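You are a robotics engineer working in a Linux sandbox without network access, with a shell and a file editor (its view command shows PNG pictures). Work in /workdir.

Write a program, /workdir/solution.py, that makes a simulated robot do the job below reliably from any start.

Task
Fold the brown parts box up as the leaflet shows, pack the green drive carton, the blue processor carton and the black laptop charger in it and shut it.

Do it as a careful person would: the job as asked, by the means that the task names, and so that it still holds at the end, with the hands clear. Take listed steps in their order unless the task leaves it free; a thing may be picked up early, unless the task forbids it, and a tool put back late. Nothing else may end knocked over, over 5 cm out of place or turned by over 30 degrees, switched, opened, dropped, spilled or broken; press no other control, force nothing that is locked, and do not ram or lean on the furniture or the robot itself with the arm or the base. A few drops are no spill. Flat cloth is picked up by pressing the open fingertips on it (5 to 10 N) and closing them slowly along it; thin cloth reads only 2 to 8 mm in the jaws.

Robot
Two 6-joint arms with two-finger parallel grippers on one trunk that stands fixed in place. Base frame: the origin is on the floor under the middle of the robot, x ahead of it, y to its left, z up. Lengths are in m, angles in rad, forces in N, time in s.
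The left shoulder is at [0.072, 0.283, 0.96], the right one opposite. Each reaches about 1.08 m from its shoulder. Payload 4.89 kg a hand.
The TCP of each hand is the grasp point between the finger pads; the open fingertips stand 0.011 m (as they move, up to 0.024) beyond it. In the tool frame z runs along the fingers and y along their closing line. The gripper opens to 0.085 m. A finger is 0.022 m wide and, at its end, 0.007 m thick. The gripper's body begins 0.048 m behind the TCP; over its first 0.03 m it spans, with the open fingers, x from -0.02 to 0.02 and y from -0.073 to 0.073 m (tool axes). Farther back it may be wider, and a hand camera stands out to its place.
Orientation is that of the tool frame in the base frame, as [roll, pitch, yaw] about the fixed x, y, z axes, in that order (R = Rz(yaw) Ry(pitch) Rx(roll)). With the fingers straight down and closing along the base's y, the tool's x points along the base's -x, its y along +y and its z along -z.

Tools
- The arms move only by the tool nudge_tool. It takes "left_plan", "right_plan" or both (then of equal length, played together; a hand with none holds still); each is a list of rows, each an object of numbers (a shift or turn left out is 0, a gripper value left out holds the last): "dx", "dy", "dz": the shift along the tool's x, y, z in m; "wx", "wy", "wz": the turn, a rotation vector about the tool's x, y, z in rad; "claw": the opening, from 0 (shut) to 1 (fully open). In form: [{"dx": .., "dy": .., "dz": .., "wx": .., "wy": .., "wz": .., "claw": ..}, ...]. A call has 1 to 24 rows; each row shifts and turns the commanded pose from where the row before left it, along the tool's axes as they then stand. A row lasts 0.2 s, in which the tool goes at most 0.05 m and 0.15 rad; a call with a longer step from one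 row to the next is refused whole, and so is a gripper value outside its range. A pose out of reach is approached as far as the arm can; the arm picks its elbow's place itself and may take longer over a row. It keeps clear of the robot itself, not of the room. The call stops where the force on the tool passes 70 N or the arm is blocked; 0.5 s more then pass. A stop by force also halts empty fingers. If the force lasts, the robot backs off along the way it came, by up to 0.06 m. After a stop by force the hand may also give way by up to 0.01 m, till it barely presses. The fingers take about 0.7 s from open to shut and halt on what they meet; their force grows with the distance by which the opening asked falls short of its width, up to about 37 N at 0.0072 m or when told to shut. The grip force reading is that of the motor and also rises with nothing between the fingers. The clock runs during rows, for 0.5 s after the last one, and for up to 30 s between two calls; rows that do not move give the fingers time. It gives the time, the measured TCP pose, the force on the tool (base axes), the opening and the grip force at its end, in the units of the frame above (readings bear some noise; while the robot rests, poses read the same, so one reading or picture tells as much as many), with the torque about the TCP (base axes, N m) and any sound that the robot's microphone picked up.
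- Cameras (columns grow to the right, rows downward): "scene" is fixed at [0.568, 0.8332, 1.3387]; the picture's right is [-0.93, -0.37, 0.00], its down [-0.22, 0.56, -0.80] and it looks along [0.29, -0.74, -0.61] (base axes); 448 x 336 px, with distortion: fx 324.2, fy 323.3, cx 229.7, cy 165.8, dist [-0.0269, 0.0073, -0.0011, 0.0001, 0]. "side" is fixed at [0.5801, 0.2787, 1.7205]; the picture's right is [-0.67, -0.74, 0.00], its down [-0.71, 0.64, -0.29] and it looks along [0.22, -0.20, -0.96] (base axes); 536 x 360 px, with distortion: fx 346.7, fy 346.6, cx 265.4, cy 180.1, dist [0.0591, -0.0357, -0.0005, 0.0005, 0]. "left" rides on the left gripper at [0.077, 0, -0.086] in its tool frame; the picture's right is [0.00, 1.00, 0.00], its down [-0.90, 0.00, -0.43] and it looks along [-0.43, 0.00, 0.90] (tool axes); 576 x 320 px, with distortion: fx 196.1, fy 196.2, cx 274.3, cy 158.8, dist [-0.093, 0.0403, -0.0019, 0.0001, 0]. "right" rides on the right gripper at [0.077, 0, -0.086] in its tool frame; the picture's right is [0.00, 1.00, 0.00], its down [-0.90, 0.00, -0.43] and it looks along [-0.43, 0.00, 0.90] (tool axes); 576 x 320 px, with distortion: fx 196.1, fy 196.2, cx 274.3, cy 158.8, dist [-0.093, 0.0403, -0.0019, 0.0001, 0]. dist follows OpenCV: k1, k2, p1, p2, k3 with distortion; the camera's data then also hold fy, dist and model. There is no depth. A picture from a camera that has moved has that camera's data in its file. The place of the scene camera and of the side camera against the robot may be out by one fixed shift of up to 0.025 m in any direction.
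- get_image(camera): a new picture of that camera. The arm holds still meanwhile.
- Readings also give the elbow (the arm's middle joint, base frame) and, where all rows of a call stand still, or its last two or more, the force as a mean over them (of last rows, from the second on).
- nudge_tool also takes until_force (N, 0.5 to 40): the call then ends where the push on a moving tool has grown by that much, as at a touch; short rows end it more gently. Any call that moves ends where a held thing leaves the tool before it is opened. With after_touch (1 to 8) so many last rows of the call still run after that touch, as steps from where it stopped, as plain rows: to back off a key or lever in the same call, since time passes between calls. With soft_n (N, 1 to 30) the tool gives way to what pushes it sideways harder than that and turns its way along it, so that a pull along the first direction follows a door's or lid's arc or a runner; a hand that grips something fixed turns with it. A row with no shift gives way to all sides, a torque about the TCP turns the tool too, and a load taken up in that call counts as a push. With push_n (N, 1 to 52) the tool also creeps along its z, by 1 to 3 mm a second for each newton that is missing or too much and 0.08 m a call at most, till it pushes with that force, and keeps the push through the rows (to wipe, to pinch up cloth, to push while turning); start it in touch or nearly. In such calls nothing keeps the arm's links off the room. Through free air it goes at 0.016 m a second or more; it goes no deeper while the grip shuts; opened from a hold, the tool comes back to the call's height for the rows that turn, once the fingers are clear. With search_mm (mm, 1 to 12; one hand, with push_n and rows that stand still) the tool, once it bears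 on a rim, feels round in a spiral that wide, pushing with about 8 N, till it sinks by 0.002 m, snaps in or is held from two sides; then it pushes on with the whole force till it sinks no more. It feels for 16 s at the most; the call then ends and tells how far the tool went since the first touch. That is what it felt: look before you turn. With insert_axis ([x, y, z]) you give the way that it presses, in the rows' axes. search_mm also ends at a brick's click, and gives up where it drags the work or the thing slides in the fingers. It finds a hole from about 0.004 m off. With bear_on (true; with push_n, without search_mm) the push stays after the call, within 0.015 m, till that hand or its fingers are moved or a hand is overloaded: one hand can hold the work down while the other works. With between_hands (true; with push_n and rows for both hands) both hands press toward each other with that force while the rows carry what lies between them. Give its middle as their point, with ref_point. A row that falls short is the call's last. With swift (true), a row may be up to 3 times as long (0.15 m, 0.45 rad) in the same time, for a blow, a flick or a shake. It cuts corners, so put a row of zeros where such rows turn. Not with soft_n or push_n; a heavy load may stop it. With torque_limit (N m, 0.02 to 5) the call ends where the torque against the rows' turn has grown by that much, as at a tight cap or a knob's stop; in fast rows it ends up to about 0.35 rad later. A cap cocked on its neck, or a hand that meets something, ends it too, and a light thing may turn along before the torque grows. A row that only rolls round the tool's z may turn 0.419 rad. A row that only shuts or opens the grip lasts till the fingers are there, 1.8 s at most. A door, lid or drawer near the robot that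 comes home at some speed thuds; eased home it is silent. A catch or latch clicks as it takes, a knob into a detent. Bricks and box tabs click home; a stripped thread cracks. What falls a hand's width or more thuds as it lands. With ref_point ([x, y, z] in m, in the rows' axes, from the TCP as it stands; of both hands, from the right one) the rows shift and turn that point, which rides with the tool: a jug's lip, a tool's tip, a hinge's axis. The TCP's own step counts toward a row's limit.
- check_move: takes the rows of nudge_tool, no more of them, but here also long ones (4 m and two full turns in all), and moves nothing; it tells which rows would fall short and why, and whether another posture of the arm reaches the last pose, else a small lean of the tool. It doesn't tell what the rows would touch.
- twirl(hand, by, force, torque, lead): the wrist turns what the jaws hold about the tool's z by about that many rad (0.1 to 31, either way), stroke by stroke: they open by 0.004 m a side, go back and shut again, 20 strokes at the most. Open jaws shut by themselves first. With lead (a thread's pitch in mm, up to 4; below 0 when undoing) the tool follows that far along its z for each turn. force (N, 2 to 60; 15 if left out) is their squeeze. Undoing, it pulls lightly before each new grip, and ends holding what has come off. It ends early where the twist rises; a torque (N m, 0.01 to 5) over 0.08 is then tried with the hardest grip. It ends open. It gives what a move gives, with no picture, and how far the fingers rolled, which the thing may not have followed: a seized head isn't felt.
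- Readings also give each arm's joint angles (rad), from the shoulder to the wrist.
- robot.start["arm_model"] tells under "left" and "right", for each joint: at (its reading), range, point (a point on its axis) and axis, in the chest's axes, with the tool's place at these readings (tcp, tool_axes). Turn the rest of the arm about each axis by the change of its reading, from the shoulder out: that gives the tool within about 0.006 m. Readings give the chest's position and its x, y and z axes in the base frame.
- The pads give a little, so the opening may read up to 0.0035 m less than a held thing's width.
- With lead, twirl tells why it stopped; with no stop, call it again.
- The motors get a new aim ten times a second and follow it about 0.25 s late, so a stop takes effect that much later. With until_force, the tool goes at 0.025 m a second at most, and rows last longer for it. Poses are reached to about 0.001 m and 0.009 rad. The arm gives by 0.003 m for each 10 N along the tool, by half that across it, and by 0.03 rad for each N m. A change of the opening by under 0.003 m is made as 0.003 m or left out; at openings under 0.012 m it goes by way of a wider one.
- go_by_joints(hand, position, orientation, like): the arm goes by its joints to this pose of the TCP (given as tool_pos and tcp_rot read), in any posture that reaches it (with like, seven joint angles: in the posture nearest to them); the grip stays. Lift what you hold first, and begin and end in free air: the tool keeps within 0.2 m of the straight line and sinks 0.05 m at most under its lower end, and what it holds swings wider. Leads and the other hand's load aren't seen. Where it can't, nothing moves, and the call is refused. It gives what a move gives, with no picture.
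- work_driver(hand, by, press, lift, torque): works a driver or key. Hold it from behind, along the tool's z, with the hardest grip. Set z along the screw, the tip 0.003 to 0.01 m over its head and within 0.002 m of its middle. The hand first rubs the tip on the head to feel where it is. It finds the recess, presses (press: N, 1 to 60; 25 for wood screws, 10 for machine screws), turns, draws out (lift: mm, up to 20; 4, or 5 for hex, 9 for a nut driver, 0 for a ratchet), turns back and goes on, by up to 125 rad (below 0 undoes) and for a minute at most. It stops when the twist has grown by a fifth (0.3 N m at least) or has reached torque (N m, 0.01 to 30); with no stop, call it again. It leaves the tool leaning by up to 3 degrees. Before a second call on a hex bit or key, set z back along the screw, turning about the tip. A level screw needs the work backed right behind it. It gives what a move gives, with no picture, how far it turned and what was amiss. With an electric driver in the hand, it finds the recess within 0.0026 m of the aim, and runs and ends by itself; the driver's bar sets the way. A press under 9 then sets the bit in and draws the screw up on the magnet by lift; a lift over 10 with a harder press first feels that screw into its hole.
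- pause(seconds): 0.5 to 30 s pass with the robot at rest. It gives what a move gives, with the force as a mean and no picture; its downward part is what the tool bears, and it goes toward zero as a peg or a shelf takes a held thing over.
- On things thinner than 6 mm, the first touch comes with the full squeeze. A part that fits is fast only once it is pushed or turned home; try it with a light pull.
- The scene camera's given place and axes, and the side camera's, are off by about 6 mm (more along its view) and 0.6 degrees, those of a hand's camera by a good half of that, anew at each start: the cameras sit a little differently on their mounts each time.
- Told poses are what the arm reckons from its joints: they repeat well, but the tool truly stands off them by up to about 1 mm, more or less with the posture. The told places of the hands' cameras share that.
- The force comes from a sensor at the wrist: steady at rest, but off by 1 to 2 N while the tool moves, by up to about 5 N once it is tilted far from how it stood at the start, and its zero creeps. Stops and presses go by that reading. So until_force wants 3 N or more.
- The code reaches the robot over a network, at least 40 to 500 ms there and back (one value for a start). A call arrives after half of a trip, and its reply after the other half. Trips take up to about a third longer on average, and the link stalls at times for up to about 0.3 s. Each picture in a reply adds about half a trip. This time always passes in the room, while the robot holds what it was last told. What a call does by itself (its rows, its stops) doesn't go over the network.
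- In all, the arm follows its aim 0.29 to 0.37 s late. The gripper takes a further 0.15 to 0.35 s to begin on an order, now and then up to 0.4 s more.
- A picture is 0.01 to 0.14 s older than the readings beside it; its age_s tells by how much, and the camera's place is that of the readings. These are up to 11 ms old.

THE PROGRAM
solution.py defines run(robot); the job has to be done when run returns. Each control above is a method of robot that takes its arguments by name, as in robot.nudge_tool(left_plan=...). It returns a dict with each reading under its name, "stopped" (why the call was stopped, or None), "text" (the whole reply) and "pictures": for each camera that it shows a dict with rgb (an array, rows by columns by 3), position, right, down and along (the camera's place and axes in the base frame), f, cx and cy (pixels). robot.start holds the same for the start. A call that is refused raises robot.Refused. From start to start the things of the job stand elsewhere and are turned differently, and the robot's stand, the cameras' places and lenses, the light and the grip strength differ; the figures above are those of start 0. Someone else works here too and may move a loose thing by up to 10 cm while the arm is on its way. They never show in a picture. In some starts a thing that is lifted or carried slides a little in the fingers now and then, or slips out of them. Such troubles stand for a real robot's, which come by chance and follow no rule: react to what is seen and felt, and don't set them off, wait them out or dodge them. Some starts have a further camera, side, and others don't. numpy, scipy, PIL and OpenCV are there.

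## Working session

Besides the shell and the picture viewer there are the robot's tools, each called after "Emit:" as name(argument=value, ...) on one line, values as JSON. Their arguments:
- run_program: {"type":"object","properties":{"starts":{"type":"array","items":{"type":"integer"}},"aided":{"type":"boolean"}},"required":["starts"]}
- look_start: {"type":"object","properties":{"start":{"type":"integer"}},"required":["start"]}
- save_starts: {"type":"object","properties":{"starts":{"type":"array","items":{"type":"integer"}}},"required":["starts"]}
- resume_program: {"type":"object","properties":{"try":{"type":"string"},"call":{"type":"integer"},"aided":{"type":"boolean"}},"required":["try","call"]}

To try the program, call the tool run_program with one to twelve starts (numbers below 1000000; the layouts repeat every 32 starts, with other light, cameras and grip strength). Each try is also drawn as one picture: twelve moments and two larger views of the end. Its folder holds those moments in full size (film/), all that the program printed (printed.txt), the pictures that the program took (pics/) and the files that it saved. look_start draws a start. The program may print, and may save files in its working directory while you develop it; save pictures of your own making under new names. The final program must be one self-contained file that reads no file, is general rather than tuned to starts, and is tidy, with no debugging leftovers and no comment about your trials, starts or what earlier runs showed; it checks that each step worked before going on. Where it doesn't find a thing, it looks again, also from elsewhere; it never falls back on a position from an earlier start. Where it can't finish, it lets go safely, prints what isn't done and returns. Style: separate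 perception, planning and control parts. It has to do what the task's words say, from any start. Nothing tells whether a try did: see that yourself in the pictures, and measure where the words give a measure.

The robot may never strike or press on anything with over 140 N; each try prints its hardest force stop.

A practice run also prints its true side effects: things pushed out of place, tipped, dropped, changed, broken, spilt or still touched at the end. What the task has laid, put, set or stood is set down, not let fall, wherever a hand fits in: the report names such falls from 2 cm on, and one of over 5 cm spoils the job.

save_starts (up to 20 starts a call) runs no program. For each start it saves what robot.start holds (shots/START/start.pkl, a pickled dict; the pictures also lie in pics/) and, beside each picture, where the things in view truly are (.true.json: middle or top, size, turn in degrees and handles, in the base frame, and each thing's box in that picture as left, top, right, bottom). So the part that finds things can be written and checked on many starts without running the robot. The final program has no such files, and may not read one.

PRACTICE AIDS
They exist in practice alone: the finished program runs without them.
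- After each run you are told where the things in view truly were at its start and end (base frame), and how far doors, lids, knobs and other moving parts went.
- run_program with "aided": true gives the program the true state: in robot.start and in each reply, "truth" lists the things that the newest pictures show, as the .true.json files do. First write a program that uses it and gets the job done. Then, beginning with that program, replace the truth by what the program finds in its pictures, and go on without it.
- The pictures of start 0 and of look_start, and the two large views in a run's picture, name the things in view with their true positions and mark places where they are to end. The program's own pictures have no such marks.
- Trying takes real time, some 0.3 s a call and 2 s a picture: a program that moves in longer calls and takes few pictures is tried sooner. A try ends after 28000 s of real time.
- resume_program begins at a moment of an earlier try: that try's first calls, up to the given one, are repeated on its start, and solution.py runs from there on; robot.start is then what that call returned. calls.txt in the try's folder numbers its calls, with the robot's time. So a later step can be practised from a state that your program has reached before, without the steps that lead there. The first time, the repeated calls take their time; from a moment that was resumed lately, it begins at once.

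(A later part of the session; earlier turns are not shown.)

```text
truly, parts that move: brown parts box left lid wing turns from 90 (shut) to 0 (open) degrees: 0 at the start, -4.1 to 150.4 on the way, 89.9 at the end; brown parts box left back ear turns from 90 (shut) to 0 (open) degrees: 0 at the start, -47.2 to 164.9 on the way, 89.3 at the end; large fan rotor turns from 0 (shut) to 360 (open) degrees: 0 at the start, 0 to 0 on the way, 0 at the end; brown parts box left side turns from 90 (shut) to 0 (open) degrees: 0 at the start, -2.2 to 151.4 on the way, 90.6 at the end; brown parts box lid turns from 90 (shut) to 0 (open) degrees: 0 at the start, -0.8 to 92.3 on the way, 92.2 at the end; brown parts box back wall turns from 90 (shut) to 0 (open) degrees: -0 at the start, -0 to 90.5 on the way, 90.2 at the end; brown parts box lid flap turns from 90 (shut) to 0 (open) degrees: 0 at the start, 0 to 136.5 on the way, 87.4 at the end; brown parts box left front ear turns from 90 (shut) to 0 (open) degrees: -0 at the start, -47.3 to 163 on the way, 89.6 at the end

start 15: the program ran to its end; ended at 786 s after 316 calls; force stops 0; side effects: none; picture: runs/046_start15/film.png
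truly, at the start (base frame, m): brown parts box middle [0.789, 0.116, 0.741], turned 12.0 degrees; green drive carton middle [0.808, -0.161, 0.749], turned 83.0 degrees; brown parts box inside top [0.789, 0.118, 0.743], turned 12.0 degrees; blue processor carton middle [0.728, -0.162, 0.75], turned 92.0 degrees; black laptop charger middle [0.924, -0.169, 0.753], turned 103.0 degrees; brown parts box left back ear middle [0.654, 0.192, 0.741], turned to 0.0 degrees (shut 90.0, open 0.0); brown parts box left side middle [0.675, 0.092, 0.741], turned to 0.0 degrees (shut 90.0, open 0.0); brown parts box left lid wing middle [0.644, 0.293, 0.741], turned to 0.0 degrees (shut 90.0, open 0.0); brown parts box left front ear middle [0.695, -0.008, 0.741], turned to -0.0 degrees (shut 90.0, open 0.0); brown parts box back wall middle [0.769, 0.216, 0.741], turned to -0.0 degrees (shut 90.0, open 0.0); brown parts box lid middle [0.749, 0.311, 0.741], turned to 0.0 degrees (shut 90.0, open 0.0); brown parts box inner wall middle [0.821, -0.04, 0.741], turned to -0.0 degrees (shut 90.0, open 0.0); brown parts box wall top middle [0.816, -0.012, 0.741], turned to -0.0 degrees (shut 90.0, open 0.0); brown parts box lid flap middle [0.731, 0.402, 0.741], turned to 0.0 degrees (shut 90.0, open 0.0); brown parts box front wall middle [0.81, 0.016, 0.741], turned to -0.0 degrees (shut 90.0, open 0.0)
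truly, at the end (base frame, m): brown parts box middle [0.736, 0.093, 0.741], turned -1.0 degrees; green drive carton middle [0.695, 0.096, 0.752], turned 89.0 degrees; brown parts box inside top [0.736, 0.095, 0.743], turned -1.0 degrees; blue processor carton middle [0.766, 0.126, 0.753], turned 90.0 degrees; black laptop charger middle [0.764, 0.067, 0.756], turned 180.0 degrees; brown parts box wall top middle [0.735, 0.019, 0.793], turned to 80.3 degrees (shut 90.0, open 0.0); brown parts box lid flap middle [0.735, 0.028, 0.774], turned to 88.3 degrees (shut 90.0, open 0.0); brown parts box inner wall middle [0.735, 0.023, 0.769], turned to 98.8 degrees (shut 90.0, open 0.0); brown parts box front wall middle [0.735, 0.016, 0.767], turned to 89.5 degrees (shut 90.0, open 0.0); brown parts box lid middle [0.736, 0.1, 0.794], turned to 91.3 degrees (shut 90.0, open 0.0); brown parts box right front ear middle [0.797, 0.019, 0.767], turned to 89.6 degrees (shut 90.0, open 0.0); brown parts box left front ear middle [0.673, 0.02, 0.767], turned to 89.6 degrees (shut 90.0, open 0.0); brown parts box right lid wing middle [0.823, 0.096, 0.775], turned to 88.1 degrees (shut 90.0, open 0.0); brown parts box left lid wing middle [0.648, 0.097, 0.775], turned to 89.5 degrees (shut 90.0, open 0.0); brown parts box right side middle [0.827, 0.092, 0.767], turned to 90.3 degrees (shut 90.0, open 0.0); brown parts box left side middle [0.644, 0.094, 0.767], turned to 90.4 degrees (shut 90.0, open 0.0)
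truly, parts that move: brown parts box left back ear turns from 90 (shut) to 0 (open) degrees: 0 at the start, -48.5 to 164.9 on the way, 95.7 at the end; brown parts box left side turns from 90 (shut) to 0 (open) degrees: 0 at the start, -2.6 to 151.7 on the way, 90.4 at the end; brown parts box left lid wing turns from 90 (shut) to 0 (open) degrees: 0 at the start, -5.2 to 149.8 on the way, 89.5 at the end; brown parts box left front ear turns from 90 (shut) to 0 (open) degrees: -0 at the start, -48.6 to 160 on the way, 89.6 at the end; brown parts box back wall turns from 90 (shut) to 0 (open) degrees: -0 at the start, -0 to 90.6 on the way, 90.5 at the end; brown parts box lid turns from 90 (shut) to 0 (open) degrees: 0 at the start, -0.6 to 92.2 on the way, 91.3 at the end; brown parts box inner wall turns from 90 (shut) to 0 (open) degrees: -0 at the start, -0 to 111.1 on the way, 98.8 at the end; brown parts box wall top turns from 90 (shut) to 0 (open) degrees: -0 at the start, -0 to 98.6 on the way, 80.3 at the end

start 17: the program ran to its end; ended at 865 s after 319 calls; force stops 0; side effects: none; picture: runs/046_start17/film.png
truly, at the start (base frame, m): brown parts box middle [0.727, 0.163, 0.741], turned 30.0 degrees; green drive carton middle [0.617, -0.14, 0.749], turned 107.0 degrees; brown parts box inside top [0.726, 0.164, 0.743], turned 30.0 degrees; blue processor carton middle [0.712, -0.175, 0.75], turned -3.0 degrees; black laptop charger middle [0.89, -0.151, 0.753], turned 95.0 degrees; large fan rotor middle [0.91, -0.38, 0.961], turned to 0.0 degrees (shut 0.0, open 360.0); large case fan middle [0.91, -0.38, 0.96], turned -90.0 degrees; brown parts box left lid wing middle [0.533, 0.284, 0.741], turned to 0.0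 degrees (shut 90.0, open 0.0); brown parts box left back ear middle [0.575, 0.192, 0.741], turned to 0.0 degrees (shut 90.0, open 0.0); brown parts box left front ear middle [0.678, 0.015, 0.741], turned to -0.0 degrees (shut 90.0, open 0.0); brown parts box lid middle [0.626, 0.335, 0.741], turned to -0.0 degrees (shut 90.0, open 0.0); brown parts box back wall middle [0.675, 0.251, 0.741], turned to -0.0 degrees (shut 90.0, open 0.0); brown parts box left side middle [0.626, 0.104, 0.741], turned to 0.0 degrees (shut 90.0, open 0.0); brown parts box lid flap middle [0.58, 0.415, 0.741], turned to 0.0 degrees (shut 90.0, open 0.0); brown parts box inner wall middle [0.808, 0.025, 0.741], turned to -0.0 degrees (shut 90.0, open 0.0); small fan rotor middle [0.91, -0.52, 0.961], turned to 0.0 degrees (shut 0.0, open 360.0)
truly, at the end (base frame, m): brown parts box middle [0.687, 0.111, 0.741], turned 0.0 degrees; green drive carton middle [0.645, 0.112, 0.752], turned 90.0 degrees; brown parts box inside top [0.687, 0.113, 0.743], turned 0.0 degrees; blue processor carton middle [0.715, 0.144, 0.753], turned 0.0 degrees; black laptop charger middle [0.715, 0.082, 0.756], turned -179.0 degrees; brown parts box wall top middle [0.687, 0.037, 0.793], turned to 80.5 degrees (shut 90.0, open 0.0); brown parts box lid flap middle [0.687, 0.046, 0.772], turned to 87.3 degrees (shut 90.0, open 0.0); brown parts box front wall middle [0.687, 0.034, 0.767], turned to 89.5 degrees (shut 90.0, open 0.0); brown parts box inner wall middle [0.687, 0.041, 0.769], turned to 98.6 degrees (shut 90.0, open 0.0); brown parts box lid middle [0.687, 0.118, 0.793], turned to 92.4 degrees (shut 90.0, open 0.0); brown parts box left front ear middle [0.625, 0.038, 0.767], turned to 89.6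 degrees (shut 90.0, open 0.0); brown parts box right front ear middle [0.749, 0.037, 0.767], turned to 89.6 degrees (shut 90.0, open 0.0); brown parts box left lid wing middle [0.6, 0.115, 0.773], turned to 88.7 degrees (shut 90.0, open 0.0); brown parts box right lid wing middle [0.775, 0.115, 0.773], turned to 88.1 degrees (shut 90.0, open 0.0); brown parts box left side middle [0.596, 0.111, 0.767], turned to 90.5 degrees (shut 90.0, open 0.0); brown parts box right side middle [0.778, 0.111, 0.767], turned to 90.6 degrees (shut 90.0, open 0.0)
truly, parts that move: large fan rotor turns from 0 (shut) to 360 (open) degrees: 0 at the start, 0 to 0 on the way, 0 at the end; brown parts box left lid wing turns from 90 (shut) to 0 (open) degrees: 0 at the start, -4.4 to 148.4 on the way, 88.7 at the end; brown parts box left back ear turns from 90 (shut) to 0 (open) degrees: 0 at the start, -44.8 to 166 on the way, 90.3 at the end; brown parts box left front ear turns from 90 (shut) to 0 (open) degrees: -0 at the start, -44.9 to 162.2 on the way, 89.6 at the end; brown parts box lid turns from 90 (shut) to 0 (open) degrees: -0 at the start, -0.6 to 92.5 on the way, 92.4 at the end; brown parts box back wall turns from 90 (shut) to 0 (open) degrees: -0 at the start, -0.1 to 90.5 on the way, 90.4 at the end; brown parts box left side turns from 90 (shut) to 0 (open) degrees: 0 at the start, -1.8 to 150.7 on the way, 90.5 at the end; brown parts box lid flap turns from 90 (shut) to 0 (open) degrees: 0 at the start, 0 to 137.1 on the way, 87.3 at the end

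start 18: the program ran to its end; ended at 898 s after 319 calls; force stops 0; side effects: none; picture: runs/046_start18/film.png
truly, at the start (base frame, m): brown parts box middle [0.778, 0.172, 0.741], turned -31.0 degrees; green drive carton middle [0.78, -0.154, 0.749], turned -140.0 degrees; brown parts box inside top [0.778, 0.173, 0.743], turned -31.0 degrees; blue processor carton middle [0.66, -0.046, 0.75], turned -159.0 degrees; black laptop charger middle [0.962, -0.059, 0.753], turned 168.0 degrees; large fan rotor middle [0.91, -0.38, 0.961], turned to 0.0 degrees (shut 0.0, open 360.0); large case fan middle [0.91, -0.38, 0.96], turned -90.0 degrees; brown parts box left side middle [0.677, 0.231, 0.741], turned to 0.0 degrees (shut 90.0, open 0.0); brown parts box left back ear middle [0.729, 0.319, 0.741], turned to 0.0 degrees (shut 90.0, open 0.0); brown parts box left front ear middle [0.625, 0.143, 0.741], turned to -0.0 degrees (shut 90.0, open 0.0); small fan rotor middle [0.91, -0.52, 0.961], turned to 0.0 degrees (shut 0.0, open 360.0); small case fan middle [0.91, -0.52, 0.96], turned -90.0 degrees; brown parts box left lid wing middle [0.789, 0.4, 0.741], turned to 0.0 degrees (shut 90.0, open 0.0); brown parts box back wall middle [0.83, 0.26, 0.741], turned to -0.0 degrees (shut 90.0, open 0.0); brown parts box front wall middle [0.725, 0.084, 0.741], turned to -0.0 degrees (shut 90.0, open 0.0); brown parts box wall top middle [0.711, 0.059, 0.741], turned to -0.0 degrees (shut 90.0, open 0.0)
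truly, at the end (base frame, m): brown parts box middle [0.685, 0.129, 0.741], turned 0.0 degrees; green drive carton middle [0.644, 0.131, 0.752], turned -90.0 degrees; brown parts box inside top [0.685, 0.13, 0.743], turned 0.0 degrees; blue processor carton middle [0.714, 0.161, 0.753], turned -91.0 degrees; black laptop charger middle [0.714, 0.101, 0.756], turned 179.0 degrees; brown parts box wall top middle [0.685, 0.055, 0.793], turned to 81.2 degrees (shut 90.0, open 0.0); brown parts box lid flap middle [0.685, 0.063, 0.771], turned to 87.1 degrees (shut 90.0, open 0.0); brown parts box front wall middle [0.685, 0.052, 0.767], turned to 89.5 degrees (shut 90.0, open 0.0); brown parts box inner wall middle [0.685, 0.059, 0.768], turned to 97.9 degrees (shut 90.0, open 0.0); brown parts box lid middle [0.685, 0.136, 0.792], turned to 92.6 degrees (shut 90.0, open 0.0); brown parts box right front ear middle [0.747, 0.055, 0.767], turned to 89.6 degrees (shut 90.0, open 0.0); brown parts box left front ear middle [0.623, 0.056, 0.766], turned to 89.6 degrees (shut 90.0, open 0.0); brown parts box right lid wing middle [0.773, 0.132, 0.773], turned to 88.8 degrees (shut 90.0, open 0.0); brown parts box left lid wing middle [0.598, 0.133, 0.773], turned to 89.2 degrees (shut 90.0, open 0.0); brown parts box right side middle [0.776, 0.128, 0.767], turned to 90.9 degrees (shut 90.0, open 0.0); brown parts box left side middle [0.594, 0.129, 0.767], turned to 91.1 degrees (shut 90.0, open 0.0)
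truly, parts that move: large fan rotor turns from 0 (shut) to 360 (open) degrees: 0 at the start, 0 to 0 on the way, 0 at the end; brown parts box left side turns from 90 (shut) to 0 (open) degrees: 0 at the start, -2.3 to 151.5 on the way, 91.1 at the end; brown parts box left back ear turns from 90 (shut) to 0 (open) degrees: 0 at the start, -47.9 to 164.8 on the way, 89.1 at the end; brown parts box left front ear turns from 90 (shut) to 0 (open) degrees: -0 at the start, -47.9 to 162.3 on the way, 89.6 at the end; small fan rotor turns from 0 (shut) to 360 (open) degrees: 0 at the start, 0 to 0 on the way, 0 at the end; brown parts box left lid wing turns from 90 (shut) to 0 (open) degrees: 0 at the start, -5.6 to 149.2 on the way, 89.2 at the end; brown parts box back wall turns from 90 (shut) to 0 (open) degrees: -0 at the start, -0 to 90.5 on the way, 90.4 at the end; brown parts box front wall turns from 90 (shut) to 0 (open) degrees: -0 at the start, -0 to 90.9 on the way, 89.5 at the end

start 19: the program ran to its end; ended at 885 s after 341 calls; force stops 0; side effects: none; picture: runs/046_start19/film.png
truly, at the start (base frame, m): brown parts box middle [0.778, 0.209, 0.741], turned -22.0 degrees; green drive carton middle [0.941, 0.029, 0.749], turned 91.0 degrees; brown parts box inside top [0.779, 0.21, 0.743], turned -22.0 degrees; blue processor carton middle [0.745, -0.108, 0.75], turned 172.0 degrees; black laptop charger middle [0.928, -0.093, 0.753], turned -56.0 degrees; brown parts box left side middle [0.669, 0.252, 0.741], turned to 0.0 degrees (shut 90.0, open 0.0); brown parts box left front ear middle [0.632, 0.156, 0.741], turned to -0.0 degrees (shut 90.0, open 0.0); brown parts box left back ear middle [0.707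, 0.346, 0.741], turned to 0.0 degrees (shut 90.0, open 0.0); brown parts box front wall middle [0.741, 0.113, 0.741], turned to -0.0 degrees (shut 90.0, open 0.0); brown parts box wall top middle [0.73, 0.087, 0.741], turned to -0.0 degrees (shut 90.0, open 0.0); brown parts box inner wall middle [0.72, 0.06, 0.741], turned to -0.0 degrees (shut 90.0, open 0.0); brown parts box left lid wing middle [0.754, 0.436, 0.741], turned to 0.0 degrees (shut 90.0, open 0.0); brown parts box back wall middle [0.816, 0.304, 0.741], turned to -0.0 degrees (shut 90.0, open 0.0)
truly, at the end (base frame, m): brown parts box middle [0.737, 0.106, 0.741], turned 0.0 degrees; green drive carton middle [0.697, 0.108, 0.752], turned 90.0 degrees; brown parts box inside top [0.737, 0.108, 0.743], turned 0.0 degrees; blue processor carton middle [0.767, 0.139, 0.753], turned 180.0 degrees; black laptop charger middle [0.766, 0.078, 0.756], turned 0.0 degrees; brown parts box wall top middle [0.737, 0.032, 0.793], turned to 79.7 degrees (shut 90.0, open 0.0); brown parts box lid flap middle [0.737, 0.041, 0.773], turned to 87.9 degrees (shut 90.0, open 0.0); brown parts box inner wall middle [0.737, 0.036, 0.769], turned to 99.3 degrees (shut 90.0, open 0.0); brown parts box front wall middle [0.737, 0.029, 0.767], turned to 89.5 degrees (shut 90.0, open 0.0); brown parts box lid middle [0.737, 0.113, 0.793], turned to 91.7 degrees (shut 90.0, open 0.0); brown parts box right front ear middle [0.799, 0.032, 0.767], turned to 89.6 degrees (shut 90.0, open 0.0); brown parts box left front ear middle [0.675, 0.033, 0.767], turned to 89.6 degrees (shut 90.0, open 0.0); brown parts box right lid wing middle [0.825, 0.109, 0.774], turned to 88.9 degrees (shut 90.0, open 0.0); brown parts box left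 lid wing middle [0.65, 0.11, 0.774], turned to 89.1 degrees (shut 90.0, open 0.0); brown parts box right side middle [0.829, 0.106, 0.767], turned to 90.5 degrees (shut 90.0, open 0.0); brown parts box left side middle [0.646, 0.106, 0.767], turned to 89.9 degrees (shut 90.0, open 0.0)
truly, parts that move: brown parts box left side turns from 90 (shut) to 0 (open) degrees: 0 at the start, -1.9 to 149.9 on the way, 89.9 at the end; brown parts box left front ear turns from 90 (shut) to 0 (open) degrees: -0 at the start, -41.6 to 160.4 on the way, 89.6 at the end; brown parts box left back ear turns from 90 (shut) to 0 (open) degrees: 0 at the start, -41.5 to 163.8 on the way, 95.2 at the end; brown parts box front wall turns from 90 (shut) to 0 (open) degrees: -0 at the start, -0 to 90.6 on the way, 89.5 at the end; brown parts box wall top turns from 90 (shut) to 0 (open) degrees: -0 at the start, -0 to 98.6 on the way, 79.7 at the end; brown parts box inner wall turns from 90 (shut) to 0 (open) degrees: -0 at the start, -0 to 118.3 on the way, 99.3 at the end; brown parts box left lid wing turns from 90 (shut) to 0 (open) degrees: 0 at the start, -4.2 to 149.1 on the way, 89.1 at the end; brown parts box back wall turns from 90 (shut) to 0 (open) degrees: -0 at the start, -0.1 to 90.5 on the way, 90.5 at the end

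start 21: the program ran to its end; ended at 836 s after 314 calls; force stops 0; side effects: none; picture: runs/046_start21/film.png
truly, at the start (base frame, m): brown parts box middle [0.793, 0.161, 0.741], turned 19.0 degrees; green drive carton middle [0.781, -0.126, 0.749], turned -12.0 degrees; brown parts box inside top [0.792, 0.163, 0.743], turned 19.0 degrees; blue processor carton middle [0.66, -0.139, 0.75], turned 172.0 degrees; black laptop charger middle [0.935, -0.133, 0.753], turned -94.0 degrees; brown parts box left back ear middle [0.649, 0.219, 0.741], turned to 0.0 degrees (shut 90.0, open 0.0); brown parts box left lid wing middle [0.626, 0.318, 0.741], turned to 0.0 degrees (shut 90.0, open 0.0); brown parts box back wall middle [0.759, 0.258, 0.741], turned to -0.0 degrees (shut 90.0, open 0.0); brown parts box lid middle [0.728, 0.35, 0.741], turned to 0.0 degrees (shut 90.0, open 0.0); brown parts box left side middle [0.682, 0.123, 0.741], turned to 0.0 degrees (shut 90.0, open 0.0); brown parts box lid flap middle [0.697, 0.437, 0.741], turned to 0.0 degrees (shut 90.0, open 0.0); brown parts box right lid wing middle [0.827, 0.388, 0.741], turned to 0.0 degrees (shut 90.0, open 0.0); brown parts box right back ear middle [0.87, 0.296, 0.741], turned to 0.0 degrees (shut 90.0, open 0.0); brown parts box left front ear middle [0.716, 0.026, 0.741], turned to -0.0 degrees (shut 90.0, open 0.0); brown parts box right side middle [0.903, 0.2, 0.741], turned to 0.0 degrees (shut 90.0, open 0.0); brown parts box front wall middle [0.826, 0.065, 0.741], turned to -0.0 degrees (shut 90.0, open 0.0)
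truly, at the end (base frame, m): brown parts box middle [0.688, 0.11, 0.741], turned 0.0 degrees; green drive carton middle [0.648, 0.112, 0.752], turned 89.0 degrees; brown parts box inside top [0.688, 0.112, 0.743], turned 0.0 degrees; blue processor carton middle [0.717, 0.142, 0.753], turned 180.0 degrees; black laptop charger middle [0.717, 0.081, 0.756], turned 1.0 degrees; brown parts box wall top middle [0.687, 0.037, 0.793], turned to 81.3 degrees (shut 90.0, open 0.0); brown parts box lid flap middle [0.687, 0.045, 0.772], turned to 87.6 degrees (shut 90.0, open 0.0); brown parts box front wall middle [0.687, 0.033, 0.767], turned to 89.5 degrees (shut 90.0, open 0.0); brown parts box inner wall middle [0.687, 0.041, 0.768], turned to 97.8 degrees (shut 90.0, open 0.0); brown parts box lid middle [0.688, 0.117, 0.793], turned to 92.0 degrees (shut 90.0, open 0.0); brown parts box right front ear middle [0.749, 0.037, 0.767], turned to 89.6 degrees (shut 90.0, open 0.0); brown parts box left front ear middle [0.626, 0.037, 0.766], turned to 89.6 degrees (shut 90.0, open 0.0); brown parts box right lid wing middle [0.775, 0.114, 0.774], turned to 88.2 degrees (shut 90.0, open 0.0); brown parts box left lid wing middle [0.6, 0.114, 0.774], turned to 89.6 degrees (shut 90.0, open 0.0); brown parts box right side middle [0.779, 0.11, 0.767], turned to 90.9 degrees (shut 90.0, open 0.0); brown parts box left side middle [0.597, 0.111, 0.767], turned to 91.3 degrees (shut 90.0, open 0.0)
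truly, parts that move: brown parts box left back ear turns from 90 (shut) to 0 (open) degrees: 0 at the start, -46.1 to 168.4 on the way, 90.5 at the end; brown parts box left lid wing turns from 90 (shut) to 0 (open) degrees: 0 at the start, -4.5 to 149.8 on the way, 89.6 at the end; brown parts box back wall turns from 90 (shut) to 0 (open) degrees: -0 at the start, -0 to 90.5 on the way, 90.4 at the end; brown parts box lid turns from 90 (shut) to 0 (open) degrees: 0 at the start, -0.8 to 92.2 on the way, 92 at the end; brown parts box left side turns from 90 (shut) to 0 (open) degrees: 0 at the start, -2.1 to 151.1 on the way, 91.3 at the end; brown parts box lid flap turns from 90 (shut) to 0 (open) degrees: 0 at the start, 0 to 136.2 on the way, 87.6 at the end; brown parts box right lid wing turns from 90 (shut) to 0 (open) degrees: 0 at the start, 0 to 147.2 on the way, 88.2 at the end; brown parts box right back ear turns from 90 (shut) to 0 (open) degrees: 0 at the start, -46.5 to 167.8 on the way, 90.7 at the end

start 1: the program ran to its end; ended at 750 s after 304 calls; force stops 0; side effects: none; picture: runs/046_start1/film.png
truly, at the start (base frame, m): brown parts box middle [0.744, 0.273, 0.741], turned -20.0 degrees; green drive carton middle [0.823, -0.026, 0.749], turned 39.0 degrees; brown parts box inside top [0.745, 0.275, 0.743], turned -20.0 degrees; blue processor carton middle [0.633, 0.035, 0.75], turned -87.0 degrees; black laptop charger middle [0.95, -0.028, 0.753], turned 105.0 degrees; brown parts box left back ear middle [0.668, 0.408, 0.741], turned to 0.0 degrees (shut 90.0, open 0.0); brown parts box left side middle [0.634, 0.313, 0.741], turned to 0.0 degrees (shut 90.0, open 0.0); brown parts box back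 wall middle [0.779, 0.369, 0.741], turned to -0.0 degrees (shut 90.0, open 0.0); brown parts box left lid wing middle [0.712, 0.5, 0.741], turned to 0.0 degrees (shut 90.0, open 0.0); brown parts box lid middle [0.811, 0.461, 0.741], turned to 0.0 degrees (shut 90.0, open 0.0); brown parts box left front ear middle [0.599, 0.216, 0.741], turned to -0.0 degrees (shut 90.0, open 0.0); brown parts box front wall middle [0.71, 0.177, 0.741], turned to -0.0 degrees (shut 90.0, open 0.0); brown parts box right back ear middle [0.889, 0.329, 0.741], turned to 0.0 degrees (shut 90.0, open 0.0); brown parts box right side middle [0.854, 0.234, 0.741], turned to 0.0 degrees (shut 90.0, open 0.0); brown parts box wall top middle [0.7, 0.15, 0.741], turned to -0.0 degrees (shut 90.0, open 0.0); brown parts box right lid wing middle [0.913, 0.428, 0.741], turned to 0.0 degrees (shut 90.0, open 0.0)
truly, at the end (base frame, m): brown parts box middle [0.635, 0.202, 0.741], turned -1.0 degrees; green drive carton middle [0.594, 0.204, 0.752], turned 89.0 degrees; brown parts box inside top [0.635, 0.204, 0.743], turned -1.0 degrees; blue processor carton middle [0.665, 0.235, 0.753], turned -91.0 degrees; black laptop charger middle [0.95, -0.028, 0.753], turned 105.0 degrees; brown parts box lid flap middle [0.638, 0.431, 0.869], turned to 80.8 degrees (shut 90.0, open 0.0); brown parts box lid middle [0.637, 0.381, 0.81], turned to -0.6 degrees (shut 90.0, open 0.0); brown parts box right lid wing middle [0.725, 0.371, 0.828], turned to 88.3 degrees (shut 90.0, open 0.0); brown parts box left lid wing middle [0.55, 0.374, 0.828], turned to 88.7 degrees (shut 90.0, open 0.0); brown parts box wall top middle [0.634, 0.129, 0.793], turned to 81.6 degrees (shut 90.0, open 0.0); dirty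 fan middle [0.66, 0.66, 0.752], turned -90.0 degrees; brown parts box right front ear middle [0.696, 0.128, 0.767], turned to 89.6 degrees (shut 90.0, open 0.0); brown parts box front wall middle [0.634, 0.126, 0.767], turned to 89.5 degrees (shut 90.0, open 0.0); brown parts box inner wall middle [0.634, 0.133, 0.768], turned to 97.5 degrees (shut 90.0, open 0.0); brown parts box left front ear middle [0.572, 0.13, 0.767], turned to 89.6 degrees (shut 90.0, open 0.0); knurled thumb nut middle [0.755, 0.785, 0.841], turned -90.0 degrees
truly, parts that move: brown parts box left back ear turns from 90 (shut) to 0 (open) degrees: 0 at the start, -49.5 to 164.5 on the way, 88.2 at the end; brown parts box left side turns from 90 (shut) to 0 (open) degrees: 0 at the start, -2.6 to 152 on the way, 90.5 at the end; brown parts box back wall turns from 90 (shut) to 0 (open) degrees: -0 at the start, -0.1 to 86.6 on the way, 34.3 at the end; brown parts box left lid wing turns from 90 (shut) to 0 (open) degrees: 0 at the start, -4.8 to 148.5 on the way, 88.7 at the end; brown parts box lid turns from 90 (shut) to 0 (open) degrees: 0 at the start, -0.6 to 0.1 on the way, -0.6 at the end; brown parts box left front ear turns from 90 (shut) to 0 (open) degrees: -0 at the start, -49.6 to 161.4 on the way, 89.6 at the end; brown parts box front wall turns from 90 (shut) to 0 (open) degrees: -0 at the start, -0 to 90.7 on the way, 89.5 at the end; brown parts box right back ear turns from 90 (shut) to 0 (open) degrees: 0 at the start, -56.9 to 168 on the way, 90.3 at the end
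Trying again, as the black laptop charger is hemmed in.
Trying again, as the black laptop charger is hemmed in.
Trying again, as the black laptop charger is hemmed in.
Trying again, as the black laptop charger is hemmed in.
Trying again, as the black laptop charger is hemmed in.
STOPPED at 19 pack the black laptop charger : the black laptop charger is hemmed in

start 3: the program ran to its end; ended at 876 s after 325 calls; force stops 0; side effects: none; picture: runs/046_start3/film.png
truly, at the start (base frame, m): brown parts box middle [0.71, 0.208, 0.741], turned 10.0 degrees; green drive carton middle [0.714, -0.051, 0.749], turned -19.0 degrees; brown parts box inside top [0.709, 0.21, 0.743], turned 10.0 degrees; blue processor carton middle [0.657, -0.142, 0.75], turned 90.0 degrees; black laptop charger middle [0.844, -0.049, 0.753], turned 5.0 degrees; brown parts box lid middle [0.676, 0.405, 0.741], turned to -0.0 degrees (shut 90.0, open 0.0); brown parts box lid flap middle [0.66, 0.496, 0.741], turned to 0.0 degrees (shut 90.0, open 0.0); large fan rotor middle [0.91, -0.33, 0.961], turned to 0.0 degrees (shut 0.0, open 360.0); large case fan middle [0.91, -0.33, 0.96], turned -90.0 degrees; brown parts box right lid wing middle [0.78, 0.426, 0.741], turned to 0.0 degrees (shut 90.0, open 0.0); brown parts box left lid wing middle [0.571, 0.39, 0.741], turned to 0.0 degrees (shut 90.0, open 0.0); brown parts box back wall middle [0.692, 0.309, 0.741], turned to -0.0 degrees (shut 90.0, open 0.0); brown parts box right back ear middle [0.808, 0.328, 0.741], turned to 0.0 degrees (shut 90.0, open 0.0); dirty fan middle [0.66, 0.61, 0.752], turned -90.0 degrees; brown parts box left back ear middle [0.577, 0.289, 0.741], turned to 0.0 degrees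 (shut 90.0, open 0.0); ribbed parts rest middle [0.825, 0.6, 0.746], turned -90.0 degrees
truly, at the end (base frame, m): brown parts box middle [0.687, 0.117, 0.741], turned 0.0 degrees; green drive carton middle [0.648, 0.119, 0.752], turned 90.0 degrees; brown parts box inside top [0.687, 0.119, 0.743], turned 0.0 degrees; blue processor carton middle [0.717, 0.15, 0.753], turned 90.0 degrees; black laptop charger middle [0.716, 0.088, 0.756], turned 180.0 degrees; brown parts box wall top middle [0.687, 0.044, 0.793], turned to 79.4 degrees (shut 90.0, open 0.0); brown parts box lid flap middle [0.687, 0.052, 0.773], turned to 87.6 degrees (shut 90.0, open 0.0); brown parts box inner wall middle [0.687, 0.047, 0.769], turned to 99.6 degrees (shut 90.0, open 0.0); brown parts box front wall middle [0.687, 0.04, 0.767], turned to 89.5 degrees (shut 90.0, open 0.0); brown parts box lid middle [0.687, 0.124, 0.793], turned to 92.0 degrees (shut 90.0, open 0.0); brown parts box right front ear middle [0.749, 0.043, 0.767], turned to 89.6 degrees (shut 90.0, open 0.0); brown parts box left front ear middle [0.625, 0.044, 0.767], turned to 89.6 degrees (shut 90.0, open 0.0); brown parts box right lid wing middle [0.775, 0.12, 0.774], turned to 88.5 degrees (shut 90.0, open 0.0); brown parts box left lid wing middle [0.6, 0.121, 0.774], turned to 89.2 degrees (shut 90.0, open 0.0); brown parts box right side middle [0.779, 0.117, 0.767], turned to 90.3 degrees (shut 90.0, open 0.0); brown parts box left side middle [0.596, 0.118, 0.767], turned to 90.2 degrees (shut 90.0, open 0.0)
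truly, parts that move: brown parts box lid turns from 90 (shut) to 0 (open) degrees: -0 at the start, -0.8 to 92.2 on the way, 92 at the end; brown parts box lid flap turns from 90 (shut) to 0 (open) degrees: 0 at the start, 0 to 135.9 on the way, 87.6 at the end; large fan rotor turns from 0 (shut) to 360 (open) degrees: 0 at the start, 0 to 0 on the way, 0 at the end; brown parts box right lid wing turns from 90 (shut) to 0 (open) degrees: 0 at the start, 0 to 148.3 on the way, 88.5 at the end; brown parts box left lid wing turns from 90 (shut) to 0 (open) degrees: 0 at the start, -4.2 to 149.3 on the way, 89.2 at the end; brown parts box back wall turns from 90 (shut) to 0 (open) degrees: -0 at the start, -0.1 to 90.5 on the way, 90.5 at the end; brown parts box right back ear turns from 90 (shut) to 0 (open) degrees: 0 at the start, -52.4 to 168.3 on the way, 91.4 at the end; brown parts box left back ear turns from 90 (shut) to 0 (open) degrees: 0 at the start, -41.1 to 165.3 on the way, 90.6 at the end
Trying again, as the fingers don't get round the blue processor carton.
```

```bash
cd /workdir && wc -l dev/src/*.py && cat dev/src/1_shapes.py
```

```text
  208 dev/src/1_shapes.py
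  476 dev/src/2_perception.py
  481 dev/src/3_planning.py
  177 dev/src/4_control.py
  618 dev/src/5_job.py
 1960 total
"""Fold the parts box, pack the two cartons and the charger in it and shut it.

The file has five parts: shapes, perception, planning, control and the job.
Lengths are in mm, angles in degrees and forces in N, except at the robot's interface.

The box's frame lies on the bench under the middle of its floor, with y toward the lid.
The bench's frame lies at its near right corner, with x away from the robot.
"""
import itertools
import re
from collections import namedtuple
from contextlib import suppress
from functools import partial

import cv2
import numpy as np
from scipy.optimize import differential_evolution, least_squares
from scipy.spatial.transform import Rotation

# ======================================================================================
# Shapes
# ======================================================================================

X, Y, UP = np.eye(3)


class Setback(Exception):
    """A step did not work out."""


def about(axis, angle):
    return Rotation.from_rotvec(np.radians(angle) * np.asarray(axis, float)).as_matrix()


def wrap(angle, period=360.0):
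    return (angle + period / 2) % period - period / 2


def spoke(out, angle):
    """The level direction `out`, raised by `angle`."""
    return np.cos(np.radians(angle)) * out + np.sin(np.radians(angle)) * UP


def rectangle(x0, x1, y0, y1):
    return [(x0, y0), (x1, y0), (x1, y1), (x0, y1)]


def along_outline(corners, spacing):
    """Evenly spread points (z = 0) on a polygon's edges, and the edges' directions there."""
    corners = np.c_[np.array(corners, float), np.zeros(len(corners))]
    points, directions = [], []
    for start, end in zip(corners, np.roll(corners, -1, axis=0)):
        length = np.linalg.norm(end - start)
        count = int(np.ceil(length / spacing))
        points.append(start + np.outer((np.arange(count) + 0.5) / count, end - start))
        directions.append(np.tile((end - start) / length, (count, 1)))
    return np.vstack(points), np.vstack(directions)


def tip_reach(gap):
    """How far the fingertips stand beyond the TCP: they swing back as they open."""
    return np.sqrt(57.5 ** 2 - (gap / 2 - 5.6) ** 2) - 33.5


def finger_sections(gap, side):
    """The corners of sections through a finger at its tip, its joint and its knuckle, in the tool's frame."""
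    half, end = gap / 2, tip_reach(gap)
    return np.array([[(x, side * y, z) for x in (-flank, flank) for y in span] for flank, span, z in (
        (11, (half, half + 7), end), (14, (half, half + 24), end - 40), (19, (half, half + 24), end - 48),
        (20, (5, 74), -66))])


class Axes:
    """An origin and a turn, given in the robot's base frame."""

    def world(self, points):
        return np.asarray(points, float) @ self.turn.T + self.origin

    def local(self, points):
        return (np.asarray(points, float) - self.origin) @ self.turn


class Pose(Axes, namedtuple('Pose', 'origin turn')):
    """Axes that may lie any way."""


class Frame(Axes, namedtuple('Frame', 'x y z yaw')):
    """Level axes."""

    @property
    def origin(self):
        return np.array(self[:3])

    @property
    def turn(self):
        return about(UP, self.yaw)

    def child(self, x, y, yaw=0.0, z=0.0):
        """The frame that lies at this place in this frame."""
        return Frame(*self.world([x, y, z]), self.yaw + yaw)

    def place_of(self, other):
        """x, y and yaw of another frame in this one."""
        return np.append(self.local(other.origin)[:2], wrap(other.yaw - self.yaw))


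# The blank. Hinges lie in the middle of the card's thickness.
CARD = 3.0
HALF_WIDTH, HALF_DEPTH, WALL = 91.5, 76.5, 51.0
EAR_HINGE, WALL_TOP, LID, LID_HALF_WIDTH, TUCK = 73.1, 7.0, 143.0, 87.0, 42.0
LID_HINGE = HALF_DEPTH + WALL
FLAP_HINGE = LID_HINGE + LID
NEAR, FAR = -1, 1

Panel = namedtuple('Panel', 'parent hinge out corners')


def make_panels():
    def across(parent, hinge, end, half_width, end_half_width):
        corners = [(-half_width, hinge), (half_width, hinge), (end_half_width, end), (-end_half_width, end)]
        return Panel(parent, hinge * Y, np.sign(hinge) * Y, corners)

    roll = LID_HINGE + WALL_TOP
    panels = {
        'floor': Panel(None, HALF_DEPTH * Y, -Y, rectangle(-HALF_WIDTH, HALF_WIDTH, -HALF_DEPTH, HALF_DEPTH)),
        'front': across('floor', -HALF_DEPTH, -LID_HINGE, HALF_WIDTH, HALF_WIDTH),
        'top': across('front', -LID_HINGE, -roll, 88.5, 88.5),
        'inner': across('top', -roll, -184.0, 88.5, 86.0),
        'back': across('floor', HALF_DEPTH, LID_HINGE, HALF_WIDTH, HALF_WIDTH),
        'lid': across('back', LID_HINGE, FLAP_HINGE, LID_HALF_WIDTH, LID_HALF_WIDTH),
        'flap': across('lid', FLAP_HINGE, FLAP_HINGE + TUCK, 82.0, 71.0),
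    }
    wing = [(87, 133), (100, 140), (115, 157), (129, 181), (129, 248), (87, 264)]
    for name, side in (('near', NEAR), ('far', FAR)):
        def mirrored(corners):
            return [(side * x, y) for x, y in corners]

        wall = rectangle(HALF_WIDTH, HALF_WIDTH + WALL, -EAR_HINGE, EAR_HINGE)
        panels[name + ' side'] = Panel('floor', side * HALF_WIDTH * X, side * X, mirrored(wall))
        panels[name + ' wing'] = Panel('lid', side * LID_HALF_WIDTH * X, side * X, mirrored(wing))
        panels[name + ' tab'] = Panel('inner', -184.0 * Y, -Y, mirrored(rectangle(33, 67, -187, -184)))
        for place, end, tip in (('front', -1, 133.0), ('back', 1, 131.0)):
            ear = [(94.5, EAR_HINGE), (141, EAR_HINGE), (141, tip - 20), (131, tip), (94.5, tip)]
            panels[f'{name} {place} ear'] = Panel(name + ' side', end * EAR_HINGE * Y, end * Y,
                                                  mirrored([(x, end * y) for x, y in ear]))
    return panels


PANELS = make_panels()
BLANK_MIDDLE = 63.0


def folded(name, bends, points):
    """Where points of a panel of the flat blank are once the hinges are bent by `bends`.

    A bend of the floor tips the whole box over the floor's back edge.
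    """
    while name:
        panel = PANELS[name]
        if bends.get(name):
            pivot = panel.hinge + CARD / 2 * UP
            points = (points - pivot) @ about(np.cross(panel.out, UP), bends[name]).T + pivot
        name = panel.parent
    return points


def slab(corners, height):
    """The corners of a polygon that is drawn up to a height."""
    return np.array([(x, y, z) for z in (0.0, height) for x, y in corners], float)


TRAY_WALLS = [slab(rectangle(*span), WALL + CARD) for span in (
    (-93, -89, -78, 75), (89, 93, -78, 75), (-93, 93, -78, -68), (-93, -32, 71, 75), (32, 93, 71, 75))]


class Thing(namedtuple('Thing', 'name colour length width height rounding grip squeeze grip_height berth slant',
                       defaults=(0.0,))):
    """A thing to pack. It is gripped over its `grip` side, which then lies along the box's x."""

    @property
    def corners(self):
        return rectangle(-self.length / 2, self.length / 2, -self.width / 2, self.width / 2)

    @property
    def size(self):
        return np.array([self.length, self.width, self.height])

    @property
    def block(self):
        """The corners, from the middle."""
        return slab(self.corners, self.height) - self.height / 2 * UP

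    @property
    def period(self):
        """The least turn that leaves its shape as it was."""
        return 90.0 if self.length == self.width else 180.0

    @property
    def grip_yaw(self):
        """The hand's yaw in the thing's frame."""
        return 0.0 if self.grip == self.width else 90.0


THINGS = (
    Thing('green drive carton', 'green', 100.0, 40.0, 18.0, 0.0, 40.0, 2.5, 6.0, (-42.0, 2.0)),
    Thing('blue processor carton', 'blue', 55.0, 55.0, 20.0, 0.0, 55.0, 2.5, 7.0, (28.0, 33.0)),
    Thing('black laptop charger', 'black', 72.0, 44.0, 26.0, 2.2, 72.0, 6.0, 11.0, (28.0, -28.0)),
)
```

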